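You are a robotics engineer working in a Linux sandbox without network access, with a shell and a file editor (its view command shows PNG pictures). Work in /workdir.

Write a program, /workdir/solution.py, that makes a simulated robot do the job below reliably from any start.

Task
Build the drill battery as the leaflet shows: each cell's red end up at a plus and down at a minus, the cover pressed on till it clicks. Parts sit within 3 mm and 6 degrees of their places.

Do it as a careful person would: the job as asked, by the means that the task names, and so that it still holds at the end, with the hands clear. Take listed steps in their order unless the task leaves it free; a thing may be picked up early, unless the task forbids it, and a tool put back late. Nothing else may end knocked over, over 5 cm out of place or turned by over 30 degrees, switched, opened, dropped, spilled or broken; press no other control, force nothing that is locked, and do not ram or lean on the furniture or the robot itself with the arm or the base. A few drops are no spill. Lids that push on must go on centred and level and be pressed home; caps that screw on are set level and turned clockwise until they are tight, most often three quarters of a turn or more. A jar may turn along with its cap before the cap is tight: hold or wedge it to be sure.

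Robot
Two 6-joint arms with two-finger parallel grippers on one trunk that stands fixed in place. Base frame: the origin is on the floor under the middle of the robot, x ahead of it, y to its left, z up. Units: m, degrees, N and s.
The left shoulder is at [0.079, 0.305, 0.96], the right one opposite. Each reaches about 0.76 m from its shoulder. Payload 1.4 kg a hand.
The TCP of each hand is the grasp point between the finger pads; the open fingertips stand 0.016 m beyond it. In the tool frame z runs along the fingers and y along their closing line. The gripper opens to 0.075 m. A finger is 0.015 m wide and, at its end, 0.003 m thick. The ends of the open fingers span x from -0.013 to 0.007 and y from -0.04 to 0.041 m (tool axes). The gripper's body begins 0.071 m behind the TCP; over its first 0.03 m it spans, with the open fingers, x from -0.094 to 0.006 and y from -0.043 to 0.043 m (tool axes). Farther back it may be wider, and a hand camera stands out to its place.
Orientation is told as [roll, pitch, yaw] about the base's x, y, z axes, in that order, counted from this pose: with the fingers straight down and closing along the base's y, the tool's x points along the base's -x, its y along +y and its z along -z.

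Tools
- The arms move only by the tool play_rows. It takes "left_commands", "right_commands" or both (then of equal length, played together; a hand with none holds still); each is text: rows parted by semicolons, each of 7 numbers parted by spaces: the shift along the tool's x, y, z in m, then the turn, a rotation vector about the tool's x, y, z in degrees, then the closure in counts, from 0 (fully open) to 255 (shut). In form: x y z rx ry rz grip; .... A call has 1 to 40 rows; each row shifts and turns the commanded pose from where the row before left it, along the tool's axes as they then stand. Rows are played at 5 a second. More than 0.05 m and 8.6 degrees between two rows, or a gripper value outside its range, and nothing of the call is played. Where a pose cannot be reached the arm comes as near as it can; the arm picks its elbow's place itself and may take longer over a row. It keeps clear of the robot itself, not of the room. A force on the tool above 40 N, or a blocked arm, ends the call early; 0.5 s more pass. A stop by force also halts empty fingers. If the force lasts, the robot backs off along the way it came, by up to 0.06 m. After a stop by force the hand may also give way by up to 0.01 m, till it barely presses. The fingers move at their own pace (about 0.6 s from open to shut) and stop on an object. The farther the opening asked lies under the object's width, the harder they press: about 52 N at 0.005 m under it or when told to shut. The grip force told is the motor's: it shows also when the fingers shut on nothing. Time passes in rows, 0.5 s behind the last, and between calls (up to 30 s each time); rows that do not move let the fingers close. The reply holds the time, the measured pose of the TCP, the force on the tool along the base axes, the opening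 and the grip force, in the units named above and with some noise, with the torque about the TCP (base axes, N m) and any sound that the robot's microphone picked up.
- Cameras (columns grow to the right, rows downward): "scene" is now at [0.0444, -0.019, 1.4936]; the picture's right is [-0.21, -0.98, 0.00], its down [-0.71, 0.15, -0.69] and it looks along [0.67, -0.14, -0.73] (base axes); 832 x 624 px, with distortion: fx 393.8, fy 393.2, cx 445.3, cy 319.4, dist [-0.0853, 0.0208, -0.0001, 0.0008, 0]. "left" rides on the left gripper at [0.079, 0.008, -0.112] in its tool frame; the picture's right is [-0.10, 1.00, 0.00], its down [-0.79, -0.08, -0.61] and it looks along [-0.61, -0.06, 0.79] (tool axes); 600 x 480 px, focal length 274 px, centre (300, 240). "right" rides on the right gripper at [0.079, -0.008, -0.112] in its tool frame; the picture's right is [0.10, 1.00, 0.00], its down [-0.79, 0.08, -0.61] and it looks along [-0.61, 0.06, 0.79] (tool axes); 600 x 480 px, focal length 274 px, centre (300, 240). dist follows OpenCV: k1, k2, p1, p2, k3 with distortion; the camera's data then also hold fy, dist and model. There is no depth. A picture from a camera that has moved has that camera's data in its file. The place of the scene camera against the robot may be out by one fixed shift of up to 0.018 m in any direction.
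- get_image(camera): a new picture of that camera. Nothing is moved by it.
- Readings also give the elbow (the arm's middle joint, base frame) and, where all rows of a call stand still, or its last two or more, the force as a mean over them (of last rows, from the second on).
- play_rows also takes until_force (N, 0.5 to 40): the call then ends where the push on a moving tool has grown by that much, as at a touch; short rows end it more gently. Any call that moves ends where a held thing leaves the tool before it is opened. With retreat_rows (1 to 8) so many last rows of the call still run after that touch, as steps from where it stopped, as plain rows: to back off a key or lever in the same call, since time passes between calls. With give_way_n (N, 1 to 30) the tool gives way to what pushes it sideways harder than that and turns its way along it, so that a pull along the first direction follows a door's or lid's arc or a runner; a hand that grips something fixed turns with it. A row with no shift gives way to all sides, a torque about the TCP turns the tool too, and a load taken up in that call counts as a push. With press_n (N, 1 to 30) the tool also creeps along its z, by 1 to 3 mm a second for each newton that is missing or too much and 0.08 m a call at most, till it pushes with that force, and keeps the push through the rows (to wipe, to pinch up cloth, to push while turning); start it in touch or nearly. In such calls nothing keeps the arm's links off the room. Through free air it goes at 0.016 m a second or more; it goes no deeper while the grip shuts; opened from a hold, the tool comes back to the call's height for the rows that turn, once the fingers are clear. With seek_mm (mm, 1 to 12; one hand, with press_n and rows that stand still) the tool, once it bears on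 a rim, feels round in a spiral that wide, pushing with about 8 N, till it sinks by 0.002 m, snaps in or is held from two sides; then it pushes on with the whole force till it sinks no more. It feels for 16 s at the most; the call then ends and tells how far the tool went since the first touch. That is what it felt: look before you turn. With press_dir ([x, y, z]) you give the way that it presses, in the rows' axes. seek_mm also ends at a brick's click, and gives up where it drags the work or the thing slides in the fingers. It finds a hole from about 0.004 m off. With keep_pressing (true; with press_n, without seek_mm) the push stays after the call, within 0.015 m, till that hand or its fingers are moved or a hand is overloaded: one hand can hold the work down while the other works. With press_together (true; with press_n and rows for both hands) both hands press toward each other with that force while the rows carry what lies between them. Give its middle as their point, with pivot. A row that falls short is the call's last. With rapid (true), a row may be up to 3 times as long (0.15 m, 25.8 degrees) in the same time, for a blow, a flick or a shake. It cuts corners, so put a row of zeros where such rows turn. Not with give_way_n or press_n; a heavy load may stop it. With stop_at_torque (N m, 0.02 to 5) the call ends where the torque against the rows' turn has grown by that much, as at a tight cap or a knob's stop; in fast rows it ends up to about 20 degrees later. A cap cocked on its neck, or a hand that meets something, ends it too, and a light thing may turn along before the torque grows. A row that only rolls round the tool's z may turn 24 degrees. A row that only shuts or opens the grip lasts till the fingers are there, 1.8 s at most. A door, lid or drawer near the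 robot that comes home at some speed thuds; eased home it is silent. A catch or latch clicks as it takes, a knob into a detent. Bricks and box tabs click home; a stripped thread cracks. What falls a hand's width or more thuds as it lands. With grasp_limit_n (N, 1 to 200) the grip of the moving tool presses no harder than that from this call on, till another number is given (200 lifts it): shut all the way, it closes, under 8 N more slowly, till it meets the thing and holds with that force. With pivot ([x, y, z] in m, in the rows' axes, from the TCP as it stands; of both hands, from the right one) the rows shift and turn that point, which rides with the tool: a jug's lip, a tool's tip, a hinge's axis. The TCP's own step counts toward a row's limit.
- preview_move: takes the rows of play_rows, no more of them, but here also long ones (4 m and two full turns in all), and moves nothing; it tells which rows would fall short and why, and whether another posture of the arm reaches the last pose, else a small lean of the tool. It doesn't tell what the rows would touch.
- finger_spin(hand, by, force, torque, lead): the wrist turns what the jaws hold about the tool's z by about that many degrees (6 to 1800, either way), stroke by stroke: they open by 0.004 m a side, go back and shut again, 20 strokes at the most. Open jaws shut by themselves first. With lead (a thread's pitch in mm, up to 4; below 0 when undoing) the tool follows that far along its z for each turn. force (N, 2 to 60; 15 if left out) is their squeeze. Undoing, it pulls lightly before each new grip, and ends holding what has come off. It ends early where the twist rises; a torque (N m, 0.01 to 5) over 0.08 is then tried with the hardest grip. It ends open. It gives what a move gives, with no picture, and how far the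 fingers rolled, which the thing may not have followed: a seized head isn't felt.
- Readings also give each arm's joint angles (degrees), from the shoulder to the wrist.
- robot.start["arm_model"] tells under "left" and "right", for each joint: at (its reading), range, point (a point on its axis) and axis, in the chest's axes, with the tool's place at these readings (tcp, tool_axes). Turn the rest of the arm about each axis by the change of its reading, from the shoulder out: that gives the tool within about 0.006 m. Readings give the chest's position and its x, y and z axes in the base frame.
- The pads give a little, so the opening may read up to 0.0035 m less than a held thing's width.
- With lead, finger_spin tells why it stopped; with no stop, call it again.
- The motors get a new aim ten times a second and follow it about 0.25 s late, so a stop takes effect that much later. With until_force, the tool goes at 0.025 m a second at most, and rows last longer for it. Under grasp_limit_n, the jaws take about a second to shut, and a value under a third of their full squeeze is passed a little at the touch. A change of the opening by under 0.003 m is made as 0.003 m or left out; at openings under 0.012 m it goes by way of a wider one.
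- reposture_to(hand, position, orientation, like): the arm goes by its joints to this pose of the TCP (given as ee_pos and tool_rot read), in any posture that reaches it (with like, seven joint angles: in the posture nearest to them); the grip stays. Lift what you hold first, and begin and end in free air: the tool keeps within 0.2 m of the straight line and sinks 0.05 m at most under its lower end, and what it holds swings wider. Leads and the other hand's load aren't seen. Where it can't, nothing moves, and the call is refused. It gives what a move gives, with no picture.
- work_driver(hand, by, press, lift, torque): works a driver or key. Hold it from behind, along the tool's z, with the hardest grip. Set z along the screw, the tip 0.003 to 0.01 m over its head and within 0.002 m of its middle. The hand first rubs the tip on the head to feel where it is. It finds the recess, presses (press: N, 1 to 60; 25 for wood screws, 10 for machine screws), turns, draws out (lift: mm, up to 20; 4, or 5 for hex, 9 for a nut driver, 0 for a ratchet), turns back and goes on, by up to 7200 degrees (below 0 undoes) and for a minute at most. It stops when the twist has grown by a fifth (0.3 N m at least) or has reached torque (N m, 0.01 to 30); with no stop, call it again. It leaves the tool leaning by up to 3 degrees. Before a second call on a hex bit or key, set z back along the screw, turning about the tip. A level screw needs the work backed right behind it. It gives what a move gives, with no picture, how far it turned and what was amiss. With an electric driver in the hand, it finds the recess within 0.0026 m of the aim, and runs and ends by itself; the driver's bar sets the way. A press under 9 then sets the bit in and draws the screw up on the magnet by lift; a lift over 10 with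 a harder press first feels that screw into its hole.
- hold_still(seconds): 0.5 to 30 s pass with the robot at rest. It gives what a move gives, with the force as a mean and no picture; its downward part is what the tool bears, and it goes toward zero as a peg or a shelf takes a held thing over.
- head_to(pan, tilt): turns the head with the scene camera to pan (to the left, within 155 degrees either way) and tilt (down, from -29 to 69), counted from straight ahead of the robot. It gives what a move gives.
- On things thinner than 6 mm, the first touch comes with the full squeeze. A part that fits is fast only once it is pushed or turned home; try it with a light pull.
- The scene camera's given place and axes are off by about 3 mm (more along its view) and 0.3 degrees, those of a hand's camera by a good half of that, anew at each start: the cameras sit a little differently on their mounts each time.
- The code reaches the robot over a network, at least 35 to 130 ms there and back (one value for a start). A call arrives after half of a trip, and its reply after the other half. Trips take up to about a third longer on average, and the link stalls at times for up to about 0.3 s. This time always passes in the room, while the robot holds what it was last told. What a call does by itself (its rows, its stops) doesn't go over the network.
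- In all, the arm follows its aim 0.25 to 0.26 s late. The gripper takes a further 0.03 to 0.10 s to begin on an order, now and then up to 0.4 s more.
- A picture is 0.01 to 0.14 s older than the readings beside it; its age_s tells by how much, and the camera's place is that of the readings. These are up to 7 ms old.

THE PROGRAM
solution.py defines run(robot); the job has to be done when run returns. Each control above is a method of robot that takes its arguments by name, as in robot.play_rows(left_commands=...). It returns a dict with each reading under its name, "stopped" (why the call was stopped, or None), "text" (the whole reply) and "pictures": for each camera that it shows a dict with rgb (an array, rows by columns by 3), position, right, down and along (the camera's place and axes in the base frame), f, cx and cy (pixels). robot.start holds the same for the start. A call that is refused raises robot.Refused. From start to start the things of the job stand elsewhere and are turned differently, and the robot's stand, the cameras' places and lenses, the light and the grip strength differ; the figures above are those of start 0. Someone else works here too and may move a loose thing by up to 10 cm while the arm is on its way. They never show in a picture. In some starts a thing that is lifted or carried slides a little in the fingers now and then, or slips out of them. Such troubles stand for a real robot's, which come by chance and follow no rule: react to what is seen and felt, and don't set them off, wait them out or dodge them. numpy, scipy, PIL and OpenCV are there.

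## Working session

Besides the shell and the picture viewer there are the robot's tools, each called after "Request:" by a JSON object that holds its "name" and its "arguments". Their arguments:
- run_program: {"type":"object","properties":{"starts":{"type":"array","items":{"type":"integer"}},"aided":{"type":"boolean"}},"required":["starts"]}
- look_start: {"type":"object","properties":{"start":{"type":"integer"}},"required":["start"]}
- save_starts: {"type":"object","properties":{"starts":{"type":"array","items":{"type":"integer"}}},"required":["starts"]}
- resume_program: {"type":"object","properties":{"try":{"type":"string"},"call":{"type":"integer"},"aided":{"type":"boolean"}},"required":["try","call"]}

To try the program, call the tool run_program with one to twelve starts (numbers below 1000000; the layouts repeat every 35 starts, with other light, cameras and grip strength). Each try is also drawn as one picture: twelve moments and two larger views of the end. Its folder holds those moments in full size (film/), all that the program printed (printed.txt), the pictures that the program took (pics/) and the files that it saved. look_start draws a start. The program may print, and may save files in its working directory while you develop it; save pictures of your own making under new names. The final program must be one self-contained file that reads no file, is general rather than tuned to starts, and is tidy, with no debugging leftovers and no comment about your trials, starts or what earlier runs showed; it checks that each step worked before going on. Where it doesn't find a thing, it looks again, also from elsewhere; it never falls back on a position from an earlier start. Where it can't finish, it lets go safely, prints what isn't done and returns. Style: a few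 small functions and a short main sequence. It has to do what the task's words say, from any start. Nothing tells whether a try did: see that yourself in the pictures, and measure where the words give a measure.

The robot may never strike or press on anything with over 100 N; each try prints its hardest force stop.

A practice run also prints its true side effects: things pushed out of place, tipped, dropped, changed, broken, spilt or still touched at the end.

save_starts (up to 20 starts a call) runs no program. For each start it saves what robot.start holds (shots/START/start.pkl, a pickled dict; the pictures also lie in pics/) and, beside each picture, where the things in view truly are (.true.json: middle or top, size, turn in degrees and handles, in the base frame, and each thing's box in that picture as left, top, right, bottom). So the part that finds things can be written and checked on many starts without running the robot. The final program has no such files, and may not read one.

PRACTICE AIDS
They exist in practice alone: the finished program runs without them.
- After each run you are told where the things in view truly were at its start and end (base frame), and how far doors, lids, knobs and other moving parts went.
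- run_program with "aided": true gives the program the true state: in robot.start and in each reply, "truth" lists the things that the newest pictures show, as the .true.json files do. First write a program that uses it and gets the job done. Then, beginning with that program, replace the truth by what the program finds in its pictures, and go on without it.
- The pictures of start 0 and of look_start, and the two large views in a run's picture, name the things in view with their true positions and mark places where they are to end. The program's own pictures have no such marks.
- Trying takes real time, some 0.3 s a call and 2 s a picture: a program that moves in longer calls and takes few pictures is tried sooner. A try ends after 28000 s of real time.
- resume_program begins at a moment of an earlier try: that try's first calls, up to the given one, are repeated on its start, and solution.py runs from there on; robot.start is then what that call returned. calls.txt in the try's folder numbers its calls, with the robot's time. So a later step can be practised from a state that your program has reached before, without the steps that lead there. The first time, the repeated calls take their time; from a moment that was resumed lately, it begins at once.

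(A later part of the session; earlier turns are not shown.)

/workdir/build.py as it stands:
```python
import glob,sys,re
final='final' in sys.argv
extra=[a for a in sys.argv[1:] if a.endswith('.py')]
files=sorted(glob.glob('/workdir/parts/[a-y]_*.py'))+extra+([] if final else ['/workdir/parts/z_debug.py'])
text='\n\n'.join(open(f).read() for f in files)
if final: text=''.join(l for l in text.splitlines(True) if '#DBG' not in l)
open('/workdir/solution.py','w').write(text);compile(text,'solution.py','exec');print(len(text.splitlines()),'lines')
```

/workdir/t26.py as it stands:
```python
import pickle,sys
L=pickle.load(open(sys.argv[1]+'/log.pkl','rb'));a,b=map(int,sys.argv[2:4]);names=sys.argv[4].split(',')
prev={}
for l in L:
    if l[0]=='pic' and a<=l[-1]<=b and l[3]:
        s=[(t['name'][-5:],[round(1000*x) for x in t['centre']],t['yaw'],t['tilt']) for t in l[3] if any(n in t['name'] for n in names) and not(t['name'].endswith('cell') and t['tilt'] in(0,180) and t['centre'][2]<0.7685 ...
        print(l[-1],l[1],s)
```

```bash
cd /workdir && sed -n '/^\[186 /,/^\[232 /p' runs/033_start143/notes.txt | cut -c1-420 | grep -v "held\|rough\|chart"; echo; sed -n '/^\[42[0-9] /,$p' runs/033_start157/notes.txt | cut -c1-200 | grep -v "rough"; echo; tail -22 runs/033_start144/notes.txt | cut -c1-300; python t26.py runs/033_start143 188 226 "battery case" | head -30
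```

```text
[420 890] held  board 0.65 [ 0.  -0.   0.  -0.1  0.   0. ]
[420 890] sight case 0.57 [ 0.3 -0.6  0.6  0.   0.  -0.2]
[420 890] aim [-1.   0.1 -3.7 -0.2  0.3  0.7]
[422 891] held  board 0.66 [-0.  0.  0.  0. -0. -0.]
[422 891] sight case 0.58 [0.4 0.1 0.4 0.  0.  0. ]
[422 891] aim [-0.9 -0.2 -4.  -0.2  0.3  0.1]
[424 895] edge 0.009 OK [-0.9 -0.3  0.1 -0.1 -0.2  0.2] [1.2, -1.2, 4.2]
[427 897] sight case 0.59 [-0.5 -0.5 -1.   0.2  0.2  0.1]
[427 897] inspect  board [0.88 0.56 0.14 0.27]
[427 897] == take cover left cost 1.3 0.032 tilt 35 [ 413.  -170.5  740.    -0.    -0.   -99.1] [530.9  91.1 763.2  -0.1  -0.4 -45.1]
[427 897] travel left arch 3 tries 2 gap 0.024 [ 54.  56.  53.  46. 112.  41.]
[429 907] sight cover 0.87 [ 2.9  2.6  2.4 -0.2 -0.6  1.1]
[431 909] sight cover 0.82 [-1.   0.6 -0.   0.   0.  -0. ]
[432 910] reach [-3.2  0.1 -1.4 -0.  -0.3  0.1]
[433 911] grasp [ 0.4 -0.3 -2.8  0.1  0.7 -0.3]
[434 912] width 0.0312
[436 914] held cover 0.14 [-5.4 -9.5 -8.8 -6.9  4.9  1.1]
[436 914] SETBACK the cover is not seen in the hand
[438 916] travel left arch 3 tries 2 gap 0.028 [-50.  -5. 103.  72.  90.   0.]
[441 925] chart case 0.86 [530.   90.  743.    0.    0.  -44.9]
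[441 925] survey 0 [('case', [530.0, 90.0]), ('eaflet', [677.0, 85.0]), ('mat', [551.0, 25.0]), (' block', [544.0, -221.0]), (' block', [537.0, 280.0])]
[442 934] travel left arch 0 tries 1 gap 0.021 [ 25.  48.  51.  68. 120.  68.]
[444 940] held cover 0.84 [ -3.8  -3.6 -11.   -3.4   4.3   0.1]
[444 940] sight case 0.66 [-1.   2.3  0.3 -0.   0.4  0. ]
[444 940] travel left arch 0 tries 1 gap 0.011 [ 29.  40.  67.  58. 123.  72.]
[446 944] held cover 0.85 [ 0.  -0.1  0.  -0.  -0.  -0. ]
[446 944] sight case 0.65 [ 0.4 -0.3  0.4 -0.  -0.   0.2]
[448 946] held cover 0.86 [ 0.3 -0.   0.2 -0.1 -0.4 -0. ]
[448 946] sight case 0.58 [-0.4  0.2 -0.5 -0.  -0.  -0.2]
[448 946] aim [-2.7 -0.9 -0.3 -0.3  0.2  0.3]
[450 948] held cover 0.86 [ 0. -0.  0.  0.  0.  0.]
[450 948] sight case 0.56 [ 0.5  0.1  0.6 -0.  -0.   0.1]
[450 948] aim [-1.3 -0.4 -0.4 -0.1  0.  -0.2]
[452 951] edge 0.0394 OK [-2.1  0.4 27.7  0.2  0.3 -0.1] [1.6, -0.2, 2.7]
[453 951] held cover 0.87 [ 0.   0.1  0.   0.  -0.1 -0.1]
[453 951] sight case 0.64 [-0.3 -0.2 -1.1  0.  -0.   0. ]
[453 951] aim [-3.4  0.2 -2.5  0.1  0.8 -0.2]
[455 953] held cover 0.87 [ 0.  -0.1  0.  -0.  -0.   0. ]
[455 953] sight case 0.62 [-0.   1.   0.7  0.  -0.   0. ]
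[455 953] aim [-0.8 -0.7 -2.7 -0.1  0.2 -0.1]
[457 956] edge 0.0264 OK [-1.  -0.9 16.3  0.1 -0.  -0.1] [-0.3, 0.1, 1.6]
[458 956] held cover 0.85 [ 0.   0.1  0.   0.1 -0.  -0. ]
[458 956] sight case 0.57 [-0.4 -0.  -0.6  0.1 -0.  -0.2]
[458 956] aim [-2.3 -1.2  4.  -0.1  0.5  0.1]
[461 959] held cover 0.89 [ 0.   0.   0.   0.  -0.1 -0. ]
[461 959] sight case 0.61 [ 0.5 -0.5  0.9  0.  -0.   0. ]
[461 959] aim [-1.9 -0.2 -2.6 -0.1  0.5  0. ]
[463 961] held cover 0.89 [ 0. -0.  0. -0. -0.  0.]
[463 961] sight case 0.64 [-0.3  0.3  0.   0.  -0.   0.1]
[463 961] aim [-1.4 -0.  -2.6 -0.3  0.4  0.4]
[465 964] edge 0.008 BLOCKED [-0.7  0.6  4.9 -0.1  0.1  0.4] [-0.6, -0.9, 6.8]
[466 968] TEXT stopped in row 2 (left hand): it sank and bears again, or is held from two sides; the commanded pose is now the measured one ['the left tool went since the first touch: [-0.0003, 0.0, -
[466 968] felt [-0.4  2.8 -0.3  1.4  0.   0.2]
[467 971] push 16 [ 0.3  2.8  0.3  1.6 -0.   0.2] [-4.1, 1.4, 0.6] [0.1, 0.25, 0.11]
[470 973] sight case 0.81 [ 1.4 -0.6 -0.5 -0.2 -0.3 -0.4]
[470 973] inspect cover [0.84 0.38 0.55 0.21]
[470 973] travel left arch 0 tries 1 gap 0.017 [-50.  -5. 103.  72.  90.   0.]

[344 618] held cover 0.75 [0. 0. 0. 0. 0. 0.]
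[344 618] sight case 0.56 [ 0.3  0.5  0.5  0.  -0.   0.1]
[344 618] aim [-1.8 -1.6 -1.6 -1.4 -0.  -0.4]
[346 622] edge 0.0264 OK [-2.2 -1.1 16.9 -1.2 -0.2 -0.3] [0.7, 0.2, 4.1]
[347 622] held cover 0.79 [-0.  -0.  -0.  -0.  -0.1 -0. ]
[347 622] sight case 0.60 [-0.9  0.1 -0.4  0.   0.   0.1]
[347 622] aim [-2.6 -3.1  4.4 -1.8  0.1 -0.4]
[352 627] held cover 0.83 [ 0.  -0.   0.  -0.   0.2  0.1]
[352 627] sight case 0.63 [ 0.1  0.7  0.3  0.  -0.  -0.2]
[352 627] aim [-0.9 -1.   0.3 -1.6  0.   0.3]
[356 631] held cover 0.85 [ 0.  0. -0. -0. -0. -0.]
[356 631] sight case 0.61 [ 0.3 -0.2  0.1  0.   0.  -0.2]
[356 631] aim [-1.  -0.8  0.2 -1.6  0.   0.2]
[359 635] edge 0.008 BLOCKED [-1.7 -1.4  6.7 -1.7  0.1  0.2] [-1.0, -0.5, 7.8]
[360 642] TEXT stopped in row 2 (right hand): it sank and bears again, or is held from two sides; the commanded pose is now the measured one ['the right tool went since the first touch: [0.0015, 0.0001, -0.0065]', 'stopped in row 2 (right hand): it sank and bears again, or is held from two sides; th
[360 642] felt [ 1.3  0.2  0.6 -0.4 -0.3 -0. ]
[361 645] TEXT None ['heard: snap']
[361 645] push 16 [ 2.2  0.2 -0.1 -0.2 -0.2  0. ] [-1.4, -0.8, -0.3] [0.25, -0.17, 0.03]
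[364 648] rough 0.88
[364 648] sight case 0.78 [ 1.5 -0.3 -0.7 -0.1 -0.3 -0.2]
[364 648] inspect cover [0.85 0.49 0.64 0.16]
[364 648] travel right arch 0 tries 1 gap 0.012 [-50.  -5. 103.  72.  90.   0.]
189 left [(' case', [539, -122, 771], 49.0, 0)]
199 scene [(' case', [533, -119, 771], 44.0, 0)]
202 left [(' case', [533, -119, 771], 44.0, 0)]
204 left [(' case', [533, -119, 771], 44.0, 0)]
206 left [(' case', [533, -119, 771], 44.0, 0)]
209 left [(' case', [533, -119, 771], 44.0, 0)]
216 left [(' case', [533, -119, 771], 44.0, 0)]
219 left [(' case', [533, -119, 771], 44.0, 0)]
```

```bash
cd /workdir && python build.py final && cp solution.py old/v26/solution_final.py && md5sum solution.py && awk 'length>120' solution.py | wc -l && grep -nE "DBG|note\(|keep\(|trace\(|open\(|pickle|truth" solution.py; python -m pyflakes solution.py 2>&1 | head; diff old/v25/solution_final.py solution.py; ls runs | sed 's/.*start//' | sort -n | uniq | tr '\n' ' '
```

```text
1478 lines
85833058550eb848ac8cf49b8da1b7c9  solution.py
0
python3.13: No module named pyflakes
633a634,637
>     def next_width(self):
>         """How far apart the fingers will be during the next move."""
>         return self.width if self.load else WIDEST * (1 - self.closure / 255)
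> 
872a877
>     The gap to a large solid, whose ends are less certain, counts half.
880,881c885,886
<         near = distance(tools[..., :3, 3], solid) < 0.2
<         gaps[near] = np.minimum(gaps[near], distance(points[near], solid) - radii)
---
>         near, weight = distance(tools[..., :3, 3], solid) < 0.2, 0.5 if solid.half.max() > 0.2 else 1
>         gaps[near] = np.minimum(gaps[near], weight * (distance(points[near], solid) - radii))
1030c1035,1038
<         """A swing to joint angles that arches as high as it takes to clear everything, and the least gap on it."""
---
>         """A swing to joint angles that clears everything, and the least gap on it.
> 
>         It arches as high as it takes; if that is not enough, it turns aside late or early.
>         """
1033,1036c1041,1044
<         for arch in (0, 3, 6, 10, 15, 22, 30):
<             path = arm.q + share * (goal - arm.q) - arch * np.sin(np.pi * share) ** 0.6 * [0, 1, 0, -0.7, 0, 0]
<             path = path.clip(LOWEST - 2, HIGHEST + 2)
<             gaps = clearance(arm.tool(np.vstack([arm.q, path])), arm.width, self.solids(), arm.cargo())
---
>         for aside, arch in product((share, share ** 3, 1 - (1 - share) ** 3), (0, 3, 6, 10, 15, 22, 30)):
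>             path = arm.q + np.where([1, 0, 0, 0, 1, 1], aside, share) * (goal - arm.q)
>             path = (path - arch * np.sin(np.pi * share) ** 0.6 * [0, 1, 0, -0.7, 0, 0]).clip(LOWEST - 2, HIGHEST + 2)
>             gaps = clearance(arm.tool(np.vstack([arm.q, path])), arm.next_width(), self.solids(), arm.cargo())
1053a1062
>             arm.shunned.append(path[-1])
1141c1150
<         arms[n].set_opening(arms[n].width if arms[n].load else WIDEST)
---
>         arms[n].set_opening(WIDEST)
1211a1221,1223
>         def as_planned():
>             return lean_of(inv(plan.start) @ thing.pose) < 12 and apart(plan.start, thing.pose) < 0.02
> 
1218c1230
<         if lean_of(inv(plan.start) @ thing.pose) < 12:
---
>         if as_planned():
1222c1234
<         return lean_of(inv(plan.start) @ thing.pose) < 12
---
>         return as_planned()
1394c1406
<                 raise Setback("the case does not stand level")
---
>                 raise Setback("the case does not stand as it was seen")
0 1 2 3 4 5 6 7 8 9 10 11 13 14 15 17 18 19 20 21 22 23 24 25 26 27 28 29 35 37 39 40 42 43 44 47 49 50 51 53 57 70 71 72 73 74 75 76 77 78 79 80 81 82 83 84 85 86 87 88 89 92 105 106 107 109 120 141 143 144 145 147 149 154 157 159 162 
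```

Request:
{"name": "run_program", "arguments": {"starts": [30,31,32,33,34,230,231,232,233,237]}}

```text
start 30: the program ran to its end; ended at 630 s after 370 calls; force stops 0; side effects: none; picture: runs/034_start30/film.png
truly, at the start (base frame, m): battery case middle [0.538, 0.027, 0.771], turned 13.0 degrees; battery cell middle [0.495, 0.345, 0.761], turned 103.0 degrees; battery cell middle [0.525, 0.23, 0.765], turned 90.0 degrees; battery cell middle [0.525, 0.175, 0.765], turned 90.0 degrees; battery cell middle [0.656, 0.354, 0.761], turned -105.0 degrees; battery cell middle [0.629, 0.167, 0.761], turned 92.0 degrees; battery cell middle [0.526, -0.203, 0.765], turned 92.0 degrees; battery cell middle [0.49, -0.259, 0.761], turned -156.0 degrees; battery cell middle [0.531, -0.313, 0.765], turned 92.0 degrees; battery cell middle [0.586, -0.201, 0.765], turned 92.0 degrees; battery cell middle [0.736, -0.231, 0.761], turned -64.0 degrees; link board middle [0.402, 0.22, 0.765], turned -92.0 degrees; battery cover middle [0.419, -0.139, 0.77], turned 102.0 degrees; cell block middle [0.558, -0.257, 0.748], turned -88.0 degrees; cell block middle [0.555, 0.23, 0.748], turned -90.0 degrees; small grindstone middle [0.49, 0.725, 0.748], turned -90.0 degrees
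truly, at the end (base frame, m): battery case middle [0.52, -0.047, 0.771], turned 91.0 degrees; battery cell middle [0.507, -0.022, 0.768], turned 27.0 degrees; battery cell middle [0.532, -0.071, 0.768], turned 62.0 degrees; battery cell middle [0.532, -0.021, 0.768], turned 60.0 degrees; battery cell middle [0.532, 0.003, 0.768], turned -166.0 degrees; battery cell middle [0.533, -0.046, 0.768], turned 63.0 degrees; battery cell middle [0.507, -0.047, 0.768], turned 155.0 degrees; battery cell middle [0.508, -0.072, 0.768], turned -61.0 degrees; battery cell middle [0.508, -0.096, 0.768], turned 52.0 degrees; battery cell middle [0.507, 0.003, 0.768], turned 139.0 degrees; battery cell middle [0.534, -0.096, 0.768], turned -64.0 degrees; link board middle [0.52, -0.046, 0.815], turned 91.0 degrees; battery cover middle [0.52, -0.047, 0.796], turned 91.0 degrees; punch box middle [0.33, -0.59, 0.748], turned -4.0 degrees; brown mailer left inner wall middle [0.348, -0.692, 0.741], turned to -0.0 degrees (shut 90.0, open 0.0); brown mailer left wall top middle [0.348, -0.724, 0.741], turned to -0.0 degrees (shut 90.0, open 0.0)
truly, parts that move: brown mailer left inner wall turns from 90 (shut) to 0 (open) degrees: -0 at the start, -0 to -0 on the way, -0 at the end; brown mailer left wall top turns from 90 (shut) to 0 (open) degrees: -0 at the start, -0 to -0 on the way, -0 at the end; brown mailer left front ear turns from 90 (shut) to 0 (open) degrees: -0 at the start, -0 to -0 on the way, -0 at the end; brown mailer left back ear turns from 90 (shut) to 0 (open) degrees: 0 at the start, 0 to 0 on the way, 0 at the end

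start 31: the program ran to its end; ended at 886 s after 504 calls; force stops 0; side effects: none; picture: runs/034_start31/film.png
truly, at the start (base frame, m): battery case middle [0.523, 0.039, 0.771], turned -126.0 degrees; battery cell middle [0.55, 0.418, 0.761], turned -162.0 degrees; battery cell middle [0.542, 0.299, 0.765], turned 91.0 degrees; battery cell middle [0.543, 0.244, 0.765], turned 91.0 degrees; battery cell middle [0.611, 0.395, 0.761], turned 71.0 degrees; battery cell middle [0.602, 0.301, 0.765], turned 91.0 degrees; battery cell middle [0.524, -0.165, 0.765], turned 88.0 degrees; battery cell middle [0.523, -0.22, 0.765], turned 88.0 degrees; battery cell middle [0.521, -0.275, 0.765], turned 88.0 degrees; battery cell middle [0.584, -0.167, 0.765], turned 88.0 degrees; battery cell middle [0.668, -0.244, 0.761], turned 173.0 degrees; link board middle [0.442, 0.305, 0.765], turned -79.0 degrees; battery cover middle [0.432, -0.192, 0.77], turned -82.0 degrees; cell block middle [0.553, -0.221, 0.748], turned -92.0 degrees; cell block middle [0.572, 0.3, 0.748], turned -89.0 degrees; punch box middle [0.33, -0.54, 0.748], turned -4.0 degrees
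truly, at the end (base frame, m): battery case middle [0.516, -0.027, 0.771], turned -91.0 degrees; battery cell middle [0.504, 0.023, 0.768], turned -115.0 degrees; battery cell middle [0.503, -0.052, 0.768], turned 122.0 degrees; battery cell middle [0.502, -0.077, 0.768], turned 39.0 degrees; battery cell middle [0.504, -0.026, 0.768], turned -2.0 degrees; battery cell middle [0.504, -0.002, 0.768], turned 101.0 degrees; link board middle [0.516, -0.026, 0.815], turned -91.0 degrees; battery cover middle [0.516, -0.027, 0.796], turned -92.0 degrees; punch box middle [0.33, -0.54, 0.748], turned -4.0 degrees; brown mailer left inner wall middle [0.348, -0.642, 0.741], turned to -0.0 degrees (shut 90.0, open 0.0); brown mailer left wall top middle [0.348, -0.674, 0.741], turned to -0.0 degrees (shut 90.0, open 0.0); brown mailer left front ear middle [0.273, -0.72, 0.741], turned to -0.0 degrees (shut 90.0, open 0.0); brown mailer left outer wall middle [0.348, -0.707, 0.741], turned to -0.0 degrees (shut 90.0, open 0.0); brown mailer left back ear middle [0.423, -0.72, 0.741], turned to 0.0 degrees (shut 90.0, open 0.0); brown mailer front wall middle [0.271, -0.815, 0.741], turned to 0.0 degrees (shut 90.0, open 0.0); brown mailer middle [0.348, -0.815, 0.741], turned -90.0 degrees
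truly, parts that move: brown mailer front wall turns from 90 (shut) to 0 (open) degrees: 0 at the start, 0 to 0 on the way, 0 at the end; brown mailer left inner wall turns from 90 (shut) to 0 (open) degrees: -0 at the start, -0 to -0 on the way, -0 at the end; brown mailer left wall top turns from 90 (shut) to 0 (open) degrees: -0 at the start, -0 to -0 on the way, -0 at the end; brown mailer left front ear turns from 90 (shut) to 0 (open) degrees: -0 at the start, -0 to -0 on the way, -0 at the end; brown mailer left outer wall turns from 90 (shut) to 0 (open) degrees: -0 at the start, -0 to -0 on the way, -0 at the end; brown mailer left back ear turns from 90 (shut) to 0 (open) degrees: 0 at the start, 0 to 0 on the way, 0 at the end

start 32: the program ran to its end; ended at 736 s after 377 calls; force stops 0; side effects: none; picture: runs/034_start32/film.png
truly, at the start (base frame, m): battery case middle [0.387, -0.091, 0.771], turned 146.0 degrees; battery cell middle [0.26, 0.296, 0.761], turned -151.0 degrees; battery cell middle [0.378, 0.163, 0.765], turned 95.0 degrees; battery cell middle [0.382, 0.108, 0.765], turned 95.0 degrees; battery cell middle [0.38, 0.288, 0.761], turned 106.0 degrees; battery cell middle [0.549, 0.249, 0.761], turned 69.0 degrees; battery cell middle [0.375, -0.255, 0.765], turned 90.0 degrees; battery cell middle [0.375, -0.31, 0.765], turned 90.0 degrees; battery cell middle [0.375, -0.365, 0.765], turned 90.0 degrees; battery cell middle [0.435, -0.255, 0.765], turned 90.0 degrees; battery cell middle [0.58, -0.292, 0.761], turned -82.0 degrees; link board middle [0.268, 0.155, 0.765], turned -115.0 degrees; battery cover middle [0.265, -0.259, 0.77], turned -95.0 degrees; cell block middle [0.405, -0.31,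 0.748], turned -90.0 degrees; hand crank middle [0.44, 0.611, 0.79], turned 90.0 degrees; cell block middle [0.407, 0.165, 0.748], turned -85.0 degrees
truly, at the end (base frame, m): battery case middle [0.364, -0.061, 0.771], turned -73.0 degrees; battery cell middle [0.337, -0.017, 0.768], turned 9.0 degrees; battery cell middle [0.352, -0.065, 0.768], turned 72.0 degrees; battery cell middle [0.359, -0.089, 0.768], turned 141.0 degrees; battery cell middle [0.345, -0.041, 0.768], turned 157.0 degrees; battery cell middle [0.366, -0.113, 0.768], turned -173.0 degrees; link board middle [0.363, -0.061, 0.815], turned -73.0 degrees; battery cover middle [0.364, -0.061, 0.796], turned -73.0 degrees; punch box middle [0.18, -0.64, 0.748], turned -4.0 degrees; hand crank middle [0.44, 0.611, 0.79], turned 90.0 degrees; small grindstone middle [0.34, 0.675, 0.748], turned -90.0 degrees; brown mailer left inner wall middle [0.198, -0.742, 0.741], turned to -0.0 degrees (shut 90.0, open 0.0); cell block middle [0.405, -0.31, 0.748], turned -90.0 degrees; tool rest middle [0.44, 0.692, 0.786], turned -90.0 degrees; brown mailer left wall top middle [0.198, -0.774, 0.741], turned to -0.0 degrees (shut 90.0, open 0.0); peg block middle [0.44, 0.7, 0.758], turned -90.0 degrees
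truly, parts that move: brown mailer left inner wall turns from 90 (shut) to 0 (open) degrees: -0 at the start, -0 to -0 on the way, -0 at the end; brown mailer left back ear turns from 90 (shut) to 0 (open) degrees: 0 at the start, 0 to 0 on the way, 0 at the end; brown mailer left wall top turns from 90 (shut) to 0 (open) degrees: -0 at the start, -0 to -0 on the way, -0 at the end

start 33: the program ran to its end; ended at 621 s after 373 calls; force stops 0; side effects: none; picture: runs/034_start33/film.png
truly, at the start (base frame, m): battery case middle [0.473, 0.045, 0.771], turned 21.0 degrees; battery cell middle [0.507, 0.38, 0.761], turned -174.0 degrees; battery cell middle [0.471, 0.278, 0.765], turned 90.0 degrees; battery cell middle [0.47, 0.223, 0.765], turned 90.0 degrees; battery cell middle [0.604, 0.355, 0.761], turned -100.0 degrees; battery cell middle [0.531, 0.278, 0.765], turned 90.0 degrees; battery cell middle [0.52, -0.155, 0.765], turned 82.0 degrees; battery cell middle [0.512, -0.209, 0.765], turned 82.0 degrees; battery cell middle [0.504, -0.263, 0.765], turned 82.0 degrees; battery cell middle [0.58, -0.163, 0.765], turned 82.0 degrees; battery cell middle [0.572, -0.218, 0.765], turned 82.0 degrees; link board middle [0.369, 0.348, 0.765], turned -99.0 degrees; battery cover middle [0.404, -0.194, 0.77], turned -90.0 degrees; punch box middle [0.28, -0.54, 0.748], turned -4.0 degrees; brown mailer left inner wall middle [0.298, -0.642, 0.741], turned to -0.0 degrees (shut 90.0, open 0.0); brown mailer left wall top middle [0.298, -0.674, 0.741], turned to -0.0 degrees (shut 90.0, open 0.0)
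truly, at the end (base frame, m): battery case middle [0.47, 0.011, 0.771], turned -75.0 degrees; battery cell middle [0.471, -0.04, 0.768], turned -76.0 degrees; battery cell middle [0.452, 0.032, 0.768], turned 130.0 degrees; battery cell middle [0.446, 0.056, 0.768], turned 125.0 degrees; battery cell middle [0.465, -0.017, 0.768], turned 128.0 degrees; battery cell middle [0.459, 0.008, 0.768], turned 147.0 degrees; link board middle [0.47, 0.01, 0.815], turned -75.0 degrees; battery cover middle [0.47, 0.011, 0.796], turned -75.0 degrees; punch box middle [0.28, -0.54, 0.748], turned -4.0 degrees; brown mailer left inner wall middle [0.298, -0.642, 0.741], turned to -0.0 degrees (shut 90.0, open 0.0); brown mailer left wall top middle [0.298, -0.674, 0.741], turned to -0.0 degrees (shut 90.0, open 0.0); brown mailer left front ear middle [0.223, -0.72, 0.741], turned to -0.0 degrees (shut 90.0, open 0.0); brown mailer left outer wall middle [0.298, -0.707, 0.741], turned to -0.0 degrees (shut 90.0, open 0.0); brown mailer left back ear middle [0.373, -0.72, 0.741], turned to 0.0 degrees (shut 90.0, open 0.0); brown mailer front wall middle [0.221, -0.815, 0.741], turned to 0.0 degrees (shut 90.0, open 0.0); brown mailer middle [0.298, -0.815, 0.741], turned -90.0 degrees
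truly, parts that move: brown mailer left inner wall turns from 90 (shut) to 0 (open) degrees: -0 at the start, -0 to -0 on the way, -0 at the end; brown mailer left wall top turns from 90 (shut) to 0 (open) degrees: -0 at the start, -0 to -0 on the way, -0 at the end; brown mailer left front ear turns from 90 (shut) to 0 (open) degrees: -0 at the start, -0 to -0 on the way, -0 at the end; brown mailer left outer wall turns from 90 (shut) to 0 (open) degrees: -0 at the start, -0 to -0 on the way, -0 at the end; brown mailer left back ear turns from 90 (shut) to 0 (open) degrees: 0 at the start, 0 to 0 on the way, 0 at the end; brown mailer front wall turns from 90 (shut) to 0 (open) degrees: 0 at the start, 0 to 0 on the way, 0 at the end

start 34: the program ran to its end; ended at 717 s after 383 calls; force stops 0; side effects: none; picture: runs/034_start34/film.png
truly, at the start (base frame, m): battery case middle [0.57, 0.118, 0.771], turned 138.0 degrees; battery cell middle [0.406, 0.301, 0.761], turned -115.0 degrees; battery cell middle [0.501, 0.292, 0.765], turned 98.0 degrees; battery cell middle [0.508, 0.238, 0.765], turned 98.0 degrees; battery cell middle [0.715, 0.352, 0.761], turned 22.0 degrees; battery cell middle [0.63, 0.363, 0.761], turned -64.0 degrees; battery cell middle [0.532, -0.174, 0.765], turned 82.0 degrees; battery cell middle [0.524, -0.229, 0.765], turned 82.0 degrees; battery cell middle [0.517, -0.283, 0.765], turned 82.0 degrees; battery cell middle [0.592, -0.183, 0.765], turned 82.0 degrees; battery cell middle [0.741, -0.206, 0.761], turned 82.0 degrees; link board middle [0.441, 0.068, 0.765], turned -84.0 degrees; battery cover middle [0.403, -0.128, 0.77], turned -91.0 degrees; punch box middle [0.33, -0.54, 0.748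], turned -4.0 degrees; brown mailer left inner wall middle [0.348, -0.642, 0.741], turned to -0.0 degrees (shut 90.0, open 0.0); brown mailer left wall top middle [0.348, -0.674, 0.741], turned to -0.0 degrees (shut 90.0, open 0.0)
truly, at the end (base frame, m): battery case middle [0.509, 0.061, 0.771], turned -106.0 degrees; link board middle [0.508, 0.062, 0.815], turned -106.0 degrees; battery cover middle [0.509, 0.061, 0.796], turned -106.0 degrees; punch box middle [0.33, -0.54, 0.748], turned -4.0 degrees; brown mailer left inner wall middle [0.348, -0.642, 0.741], turned to -0.0 degrees (shut 90.0, open 0.0); brown mailer left wall top middle [0.348, -0.674, 0.741], turned to -0.0 degrees (shut 90.0, open 0.0); brown mailer left front ear middle [0.273, -0.72, 0.741], turned to -0.0 degrees (shut 90.0, open 0.0); brown mailer left outer wall middle [0.348, -0.707, 0.741], turned to -0.0 degrees (shut 90.0, open 0.0); brown mailer left back ear middle [0.423, -0.72, 0.741], turned to 0.0 degrees (shut 90.0, open 0.0); brown mailer front wall middle [0.271, -0.815, 0.741], turned to 0.0 degrees (shut 90.0, open 0.0); brown mailer middle [0.348, -0.815, 0.741], turned -90.0 degrees
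truly, parts that move: brown mailer left inner wall turns from 90 (shut) to 0 (open) degrees: -0 at the start, -0 to -0 on the way, -0 at the end; brown mailer left wall top turns from 90 (shut) to 0 (open) degrees: -0 at the start, -0 to -0 on the way, -0 at the end; brown mailer left front ear turns from 90 (shut) to 0 (open) degrees: -0 at the start, -0 to -0 on the way, -0 at the end; brown mailer left outer wall turns from 90 (shut) to 0 (open) degrees: -0 at the start, -0 to -0 on the way, -0 at the end; brown mailer left back ear turns from 90 (shut) to 0 (open) degrees: 0 at the start, 0 to 0 on the way, 0 at the end; brown mailer front wall turns from 90 (shut) to 0 (open) degrees: 0 at the start, 0 to 0 on the way, 0 at the end

start 230: the program ran to its end; ended at 743 s after 377 calls; force stops 0; side effects: none; picture: runs/034_start230/film.png
truly, at the start (base frame, m): battery case middle [0.3, 0.096, 0.77], turned 77.0 degrees; battery cell middle [0.304, 0.414, 0.761], turned -172.0 degrees; battery cell middle [0.386, 0.315, 0.765], turned 87.0 degrees; battery cell middle [0.383, 0.26, 0.765], turned 87.0 degrees; battery cell middle [0.53, 0.402, 0.761], turned -161.0 degrees; battery cell middle [0.446, 0.312, 0.765], turned 87.0 degrees; battery cell middle [0.37, -0.139, 0.765], turned 82.0 degrees; battery cell middle [0.363, -0.194, 0.765], turned 82.0 degrees; battery cell middle [0.355, -0.248, 0.765], turned 82.0 degrees; battery cell middle [0.43, -0.147, 0.765], turned 82.0 degrees; battery cell middle [0.538, -0.168, 0.761], turned 122.0 degrees; link board middle [0.294, 0.3, 0.765], turned -98.0 degrees; battery cover middle [0.263, -0.139, 0.77], turned -91.0 degrees; cell block middle [0.392, -0.198, 0.748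], turned -98.0 degrees; cell block middle [0.416, 0.314, 0.748], turned -93.0 degrees; leaflet middle [0.617, 0.094, 0.873], turned -92.0 degrees
truly, at the end (base frame, m): battery case middle [0.366, 0.085, 0.771], turned -75.0 degrees; link board middle [0.366, 0.085, 0.815], turned -75.0 degrees; battery cover middle [0.366, 0.085, 0.796], turned -75.0 degrees; punch box middle [0.18, -0.49, 0.748], turned -4.0 degrees; brown mailer left inner wall middle [0.198, -0.592, 0.741], turned to -0.0 degrees (shut 90.0, open 0.0); brown mailer left wall top middle [0.198, -0.624, 0.741], turned to -0.0 degrees (shut 90.0, open 0.0); brown mailer left outer wall middle [0.198, -0.657, 0.741], turned to -0.0 degrees (shut 90.0, open 0.0); brown mailer left back ear middle [0.274, -0.669, 0.741], turned to 0.0 degrees (shut 90.0, open 0.0); brown mailer left front ear middle [0.123, -0.669, 0.741], turned to -0.0 degrees (shut 90.0, open 0.0); brown mailer left lid wing middle [0.35, -0.677, 0.741], turned to 0.0 degrees (shut 90.0, open 0.0); cell block middle [0.416, 0.314, 0.748], turned -93.0 degrees; brown mailer middle [0.198, -0.765, 0.741], turned -90.0 degrees; brown mailer back wall middle [0.275, -0.765, 0.741], turned to -0.0 degrees (shut 90.0, open 0.0); cell block middle [0.392, -0.198, 0.748], turned -98.0 degrees; brown mailer front wall middle [0.122, -0.765, 0.741], turned to 0.0 degrees (shut 90.0, open 0.0); brown mailer lid middle [0.351, -0.765, 0.741], turned to -0.0 degrees (shut 90.0, open 0.0)
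truly, parts that move: brown mailer left inner wall turns from 90 (shut) to 0 (open) degrees: -0 at the start, -0 to -0 on the way, -0 at the end; brown mailer left wall top turns from 90 (shut) to 0 (open) degrees: -0 at the start, -0 to -0 on the way, -0 at the end; brown mailer left outer wall turns from 90 (shut) to 0 (open) degrees: -0 at the start, -0 to -0 on the way, -0 at the end; brown mailer left back ear turns from 90 (shut) to 0 (open) degrees: 0 at the start, 0 to 0 on the way, 0 at the end; brown mailer left front ear turns from 90 (shut) to 0 (open) degrees: -0 at the start, -0 to -0 on the way, -0 at the end; brown mailer left lid wing turns from 90 (shut) to 0 (open) degrees: 0 at the start, 0 to 0 on the way, 0 at the end; brown mailer back wall turns from 90 (shut) to 0 (open) degrees: -0 at the start, -0 to -0 on the way, -0 at the end; brown mailer front wall turns from 90 (shut) to 0 (open) degrees: 0 at the start, 0 to 0 on the way, 0 at the end

start 231: the program ran to its end; ended at 694 s after 384 calls; force stops 0; side effects: none; picture: runs/034_start231/film.png
truly, at the start (base frame, m): battery case middle [0.399, -0.149, 0.771], turned 42.0 degrees; battery cell middle [0.353, 0.209, 0.761], turned 79.0 degrees; battery cell middle [0.425, 0.13, 0.765], turned 90.0 degrees; battery cell middle [0.425, 0.075, 0.765], turned 90.0 degrees; battery cell middle [0.61, 0.136, 0.761], turned -145.0 degrees; battery cell middle [0.55, 0.053, 0.761], turned 106.0 degrees; battery cell middle [0.473, -0.326, 0.765], turned 86.0 degrees; battery cell middle [0.41, -0.258, 0.761], turned 81.0 degrees; battery cell middle [0.466, -0.436, 0.765], turned 86.0 degrees; battery cell middle [0.532, -0.33, 0.765], turned 86.0 degrees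; battery cell middle [0.529, -0.385, 0.765], turned 86.0 degrees; link board middle [0.32, 0.037, 0.765], turned 119.0 degrees; battery cover middle [0.33, -0.315, 0.77], turned -90.0 degrees; cell block middle [0.499, -0.383, 0.748], turned -94.0 degrees; cell block middle [0.455, 0.13, 0.748], turned -90.0 degrees; punch box middle [0.23, -0.69, 0.748], turned -4.0 degrees
truly, at the end (base frame, m): battery case middle [0.439, -0.083, 0.771], turned 29.0 degrees; battery cell middle [0.4, -0.118, 0.768], turned 47.0 degrees; battery cell middle [0.466, -0.082, 0.768], turned 102.0 degrees; battery cell middle [0.423, -0.106, 0.768], turned 105.0 degrees; battery cell middle [0.489, -0.07, 0.768], turned -115.0 degrees; battery cell middle [0.445, -0.094, 0.768], turned 72.0 degrees; battery cell middle [0.389, -0.097, 0.768], turned 149.0 degrees; battery cell middle [0.411, -0.084, 0.768], turned 107.0 degrees; battery cell middle [0.433, -0.072, 0.768], turned 129.0 degrees; battery cell middle [0.477, -0.048, 0.768], turned 100.0 degrees; battery cell middle [0.454, -0.06, 0.768], turned 114.0 degrees; link board middle [0.439, -0.083, 0.815], turned 29.0 degrees; battery cover middle [0.439, -0.083, 0.796], turned 29.0 degrees; punch box middle [0.23, -0.69, 0.748], turned -4.0 degrees; small grindstone middle [0.39, 0.625, 0.748], turned -90.0 degrees; hand crank middle [0.49, 0.561, 0.79], turned 90.0 degrees

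start 232: the program ran to its end; ended at 644 s after 355 calls; force stops 0; side effects: none; picture: runs/034_start232/film.png
truly, at the start (base frame, m): battery case middle [0.427, -0.039, 0.771], turned -136.0 degrees; battery cell middle [0.495, 0.309, 0.761], turned -43.0 degrees; battery cell middle [0.425, 0.18, 0.765], turned 90.0 degrees; battery cell middle [0.425, 0.125, 0.765], turned 90.0 degrees; battery cell middle [0.677, 0.193, 0.761], turned -18.0 degrees; battery cell middle [0.558, 0.143, 0.761], turned -12.0 degrees; battery cell middle [0.392, -0.305, 0.765], turned 94.0 degrees; battery cell middle [0.396, -0.36, 0.765], turned 94.0 degrees; battery cell middle [0.4, -0.414, 0.765], turned 94.0 degrees; battery cell middle [0.452, -0.301, 0.765], turned 94.0 degrees; battery cell middle [0.528, -0.306, 0.761], turned 100.0 degrees; link board middle [0.344, 0.195, 0.765], turned -90.0 degrees; battery cover middle [0.308, -0.283, 0.77], turned -82.0 degrees; cell block middle [0.426, -0.358, 0.748], turned -86.0 degrees; hand crank middle [0.49, 0.611, 0.79], turned 90.0 degrees; cell block middle [0.455, 0.18, 0.748], turned -90.0 degrees
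truly, at the end (base frame, m): battery case middle [0.418, -0.039, 0.771], turned -92.0 degrees; battery cell middle [0.404, -0.088, 0.768], turned -20.0 degrees; battery cell middle [0.405, -0.038, 0.768], turned -13.0 degrees; battery cell middle [0.405, -0.063, 0.768], turned 152.0 degrees; battery cell middle [0.406, -0.014, 0.768], turned 140.0 degrees; battery cell middle [0.406, 0.011, 0.768], turned 145.0 degrees; link board middle [0.418, -0.039, 0.815], turned -92.0 degrees; battery cover middle [0.418, -0.039, 0.796], turned -92.0 degrees; punch box middle [0.23, -0.64, 0.748], turned -4.0 degrees; cell block middle [0.425, -0.357, 0.748], turned -86.0 degrees; small grindstone middle [0.39, 0.675, 0.748], turned -90.0 degrees; brown mailer left inner wall middle [0.248, -0.742, 0.741], turned to -0.0 degrees (shut 90.0, open 0.0); hand crank middle [0.49, 0.611, 0.79], turned 90.0 degrees; brown mailer left wall top middle [0.248, -0.774, 0.741], turned to -0.0 degrees (shut 90.0, open 0.0); tool rest middle [0.49, 0.692, 0.786], turned -90.0 degrees; brown mailer left outer wall middle [0.248, -0.807, 0.741], turned to -0.0 degrees (shut 90.0, open 0.0)
truly, parts that move: brown mailer left inner wall turns from 90 (shut) to 0 (open) degrees: -0 at the start, -0 to -0 on the way, -0 at the end; brown mailer left wall top turns from 90 (shut) to 0 (open) degrees: -0 at the start, -0 to -0 on the way, -0 at the end; brown mailer left outer wall turns from 90 (shut) to 0 (open) degrees: -0 at the start, -0 to -0 on the way, -0 at the end

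start 233: the program ran to its end; ended at 603 s after 342 calls; force stops 0; side effects: none; picture: runs/034_start233/film.png
truly, at the start (base frame, m): battery case middle [0.387, -0.055, 0.771], turned 149.0 degrees; battery cell middle [0.398, 0.342, 0.761], turned 62.0 degrees; battery cell middle [0.425, 0.23, 0.765], turned 90.0 degrees; battery cell middle [0.425, 0.175, 0.765], turned 90.0 degrees; battery cell middle [0.631, 0.364, 0.761], turned 5.0 degrees; battery cell middle [0.54, 0.215, 0.761], turned 36.0 degrees; battery cell middle [0.418, -0.243, 0.765], turned 91.0 degrees; battery cell middle [0.419, -0.298, 0.765], turned 91.0 degrees; battery cell middle [0.42, -0.353, 0.765], turned 91.0 degrees; battery cell middle [0.477, -0.241, 0.765], turned 91.0 degrees; battery cell middle [0.555, -0.298, 0.761], turned 125.0 degrees; link board middle [0.329, 0.127, 0.765], turned -78.0 degrees; battery cover middle [0.325, -0.243, 0.77], turned -74.0 degrees; cell block middle [0.449, -0.297, 0.748], turned -89.0 degrees; cell block middle [0.455, 0.23, 0.748], turned -90.0 degrees; leaflet middle [0.679, -0.032, 0.873], turned -89.0 degrees
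truly, at the end (base frame, m): battery case middle [0.414, -0.016, 0.771], turned -75.0 degrees; battery cell middle [0.415, -0.068, 0.768], turned -27.0 degrees; battery cell middle [0.402, -0.019, 0.768], turned 152.0 degrees; battery cell middle [0.408, -0.044, 0.768], turned 165.0 degrees; battery cell middle [0.396, 0.005, 0.768], turned 150.0 degrees; battery cell middle [0.389, 0.029, 0.768], turned -179.0 degrees; link board middle [0.414, -0.016, 0.815], turned -75.0 degrees; battery cover middle [0.414, -0.016, 0.796], turned -75.0 degrees; punch box middle [0.23, -0.59, 0.748], turned -4.0 degrees; brown mailer left inner wall middle [0.248, -0.692, 0.741], turned to -0.0 degrees (shut 90.0, open 0.0); brown mailer left wall top middle [0.248, -0.724, 0.741], turned to -0.0 degrees (shut 90.0, open 0.0); brown mailer left outer wall middle [0.248, -0.757, 0.741], turned to -0.0 degrees (shut 90.0, open 0.0); hand crank middle [0.49, 0.661, 0.79], turned 90.0 degrees; brown mailer left front ear middle [0.173, -0.77, 0.741], turned to -0.0 degrees (shut 90.0, open 0.0); small grindstone middle [0.39, 0.725, 0.748], turned -90.0 degrees; cell block middle [0.448, -0.297, 0.748], turned -89.0 degrees
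truly, parts that move: brown mailer left inner wall turns from 90 (shut) to 0 (open) degrees: -0 at the start, -0 to -0 on the way, -0 at the end; brown mailer left wall top turns from 90 (shut) to 0 (open) degrees: -0 at the start, -0 to -0 on the way, -0 at the end; brown mailer left outer wall turns from 90 (shut) to 0 (open) degrees: -0 at the start, -0 to -0 on the way, -0 at the end; brown mailer left front ear turns from 90 (shut) to 0 (open) degrees: -0 at the start, -0 to -0 on the way, -0 at the end

start 237: the program ran to its end; ended at 779 s after 458 calls; force stops 0; side effects: none; picture: runs/034_start237/film.png
truly, at the start (base frame, m): battery case middle [0.415, -0.093, 0.768], turned 67.0 degrees; battery cell middle [0.491, 0.271, 0.761], turned 57.0 degrees; battery cell middle [0.546, 0.207, 0.765], turned 90.0 degrees; battery cell middle [0.546, 0.152, 0.765], turned 90.0 degrees; battery cell middle [0.682, 0.308, 0.761], turned 82.0 degrees; battery cell middle [0.754, 0.145, 0.761], turned 173.0 degrees; battery cell middle [0.52, -0.244, 0.765], turned 91.0 degrees; battery cell middle [0.521, -0.299, 0.765], turned 91.0 degrees; battery cell middle [0.522, -0.354, 0.765], turned 91.0 degrees; battery cell middle [0.58, -0.243, 0.765], turned 91.0 degrees; battery cell middle [0.639, -0.349, 0.761], turned 109.0 degrees; link board middle [0.425, 0.246, 0.765], turned 97.0 degrees; battery cover middle [0.439, -0.316, 0.77], turned -87.0 degrees; cell block middle [0.551, -0.299, 0.748], turned -89.0 degrees; cell block middle [0.576, 0.207, 0.748], turned -90.0 degrees; small grindstone middle [0.49, 0.675, 0.748], turned -90.0 degrees
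truly, at the end (base frame, m): battery case middle [0.538, -0.007, 0.771], turned 3.0 degrees; battery cell middle [0.588, 0.008, 0.768], turned 80.0 degrees; battery cell middle [0.488, 0.004, 0.768], turned 125.0 degrees; battery cell middle [0.512, 0.004, 0.768], turned 91.0 degrees; battery cell middle [0.537, 0.006, 0.768], turned 89.0 degrees; battery cell middle [0.562, 0.006, 0.768], turned 115.0 degrees; link board middle [0.538, -0.006, 0.815], turned 3.0 degrees; battery cover middle [0.538, -0.007, 0.796], turned 3.0 degrees; punch box middle [0.33, -0.64, 0.748], turned -4.0 degrees; brown mailer left inner wall middle [0.348, -0.742, 0.741], turned to -0.0 degrees (shut 90.0, open 0.0); brown mailer left wall top middle [0.348, -0.774, 0.741], turned to -0.0 degrees (shut 90.0, open 0.0); small grindstone middle [0.49, 0.675, 0.748], turned -90.0 degrees; brown mailer left front ear middle [0.273, -0.82, 0.741], turned to -0.0 degrees (shut 90.0, open 0.0); brown mailer left outer wall middle [0.348, -0.807, 0.741], turned to -0.0 degrees (shut 90.0, open 0.0); cell block middle [0.55, -0.299, 0.748], turned -90.0 degrees
truly, parts that move: brown mailer left inner wall turns from 90 (shut) to 0 (open) degrees: -0 at the start, -0 to -0 on the way, -0 at the end; brown mailer left wall top turns from 90 (shut) to 0 (open) degrees: -0 at the start, -0 to -0 on the way, -0 at the end; brown mailer left front ear turns from 90 (shut) to 0 (open) degrees: -0 at the start, -0 to -0 on the way, -0 at the end; brown mailer left outer wall turns from 90 (shut) to 0 (open) degrees: -0 at the start, -0 to -0 on the way, -0 at the end
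```

```bash
cd /workdir && for d in runs/034*; do echo "$d printed: [$(cat $d/printed.txt)] surveys: $(grep -c head_to $d/calls.txt)"; done; cat > t76.py <<'E'
import sys,cv2,numpy as np,glob
ims=[];ends=[]
for d in sys.argv[1:]:
    fs=[f for f in sorted(glob.glob(d+'/pics/*.png')) if 'scene' not in f]
    sc=[]
    for f in fs[-45:]:
        im=cv2.imread(f).astype(float)[::-1,::-1][240:,120:480]+8;b,g,r=np.moveaxis(im,2,0)
        m=np.uint8((r>1.7*g)&(r>1.7*b)&(g<1.35*b)&(r>60));gm=((g>1.4*r)&(g>1.2*b)).sum()
        n,_,st,_=cv2.connectedComponentsWithStats(m)
        sc.append(((st[1:,4]>230).sum(),gm))
    sc=np.array(sc);ok=np.flatnonzero((sc[:,0]>=min(5,sc[:,0].max()))&(sc[:,1]>2000))
    k=ok[0] if len(ok) else 0
    # take the last of the first run of such pictures
    run=[i for i in ok if i-k<14];f=fs[-45:][run[-1]] if run else fs[-1]
    for out,ff in ((ims,f),(ends,fs[-1])):
        im=cv2.imread(ff);im=(255*(im/255)**0.65).astype(np.uint8)[::-1,::-1][180:,110:510].copy()
        cv2.putText(im,d.split('start')[1]+' '+ff.split('/')[-1],(5,18),0,0.6,(0,255,255),2);out.append(im)
for o,n in ((ims,'a'),(ends,'b')):
    while len(o)%4:o.append(o[0]*0)
    cv2.imwrite('v/%s.png'%n,np.vstack([np.hstack(o[i:i+4]) for i in range(0,len(o),4)]))
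E
python t76.py runs/034*
```

```text
runs/034_start230 printed: [] surveys: 6
runs/034_start231 printed: [] surveys: 4
runs/034_start232 printed: [] surveys: 4
runs/034_start233 printed: [] surveys: 3
runs/034_start237 printed: [] surveys: 4
runs/034_start30 printed: [] surveys: 3
runs/034_start31 printed: [] surveys: 8
runs/034_start32 printed: [] surveys: 4
runs/034_start33 printed: [] surveys: 4
runs/034_start34 printed: [] surveys: 5
```

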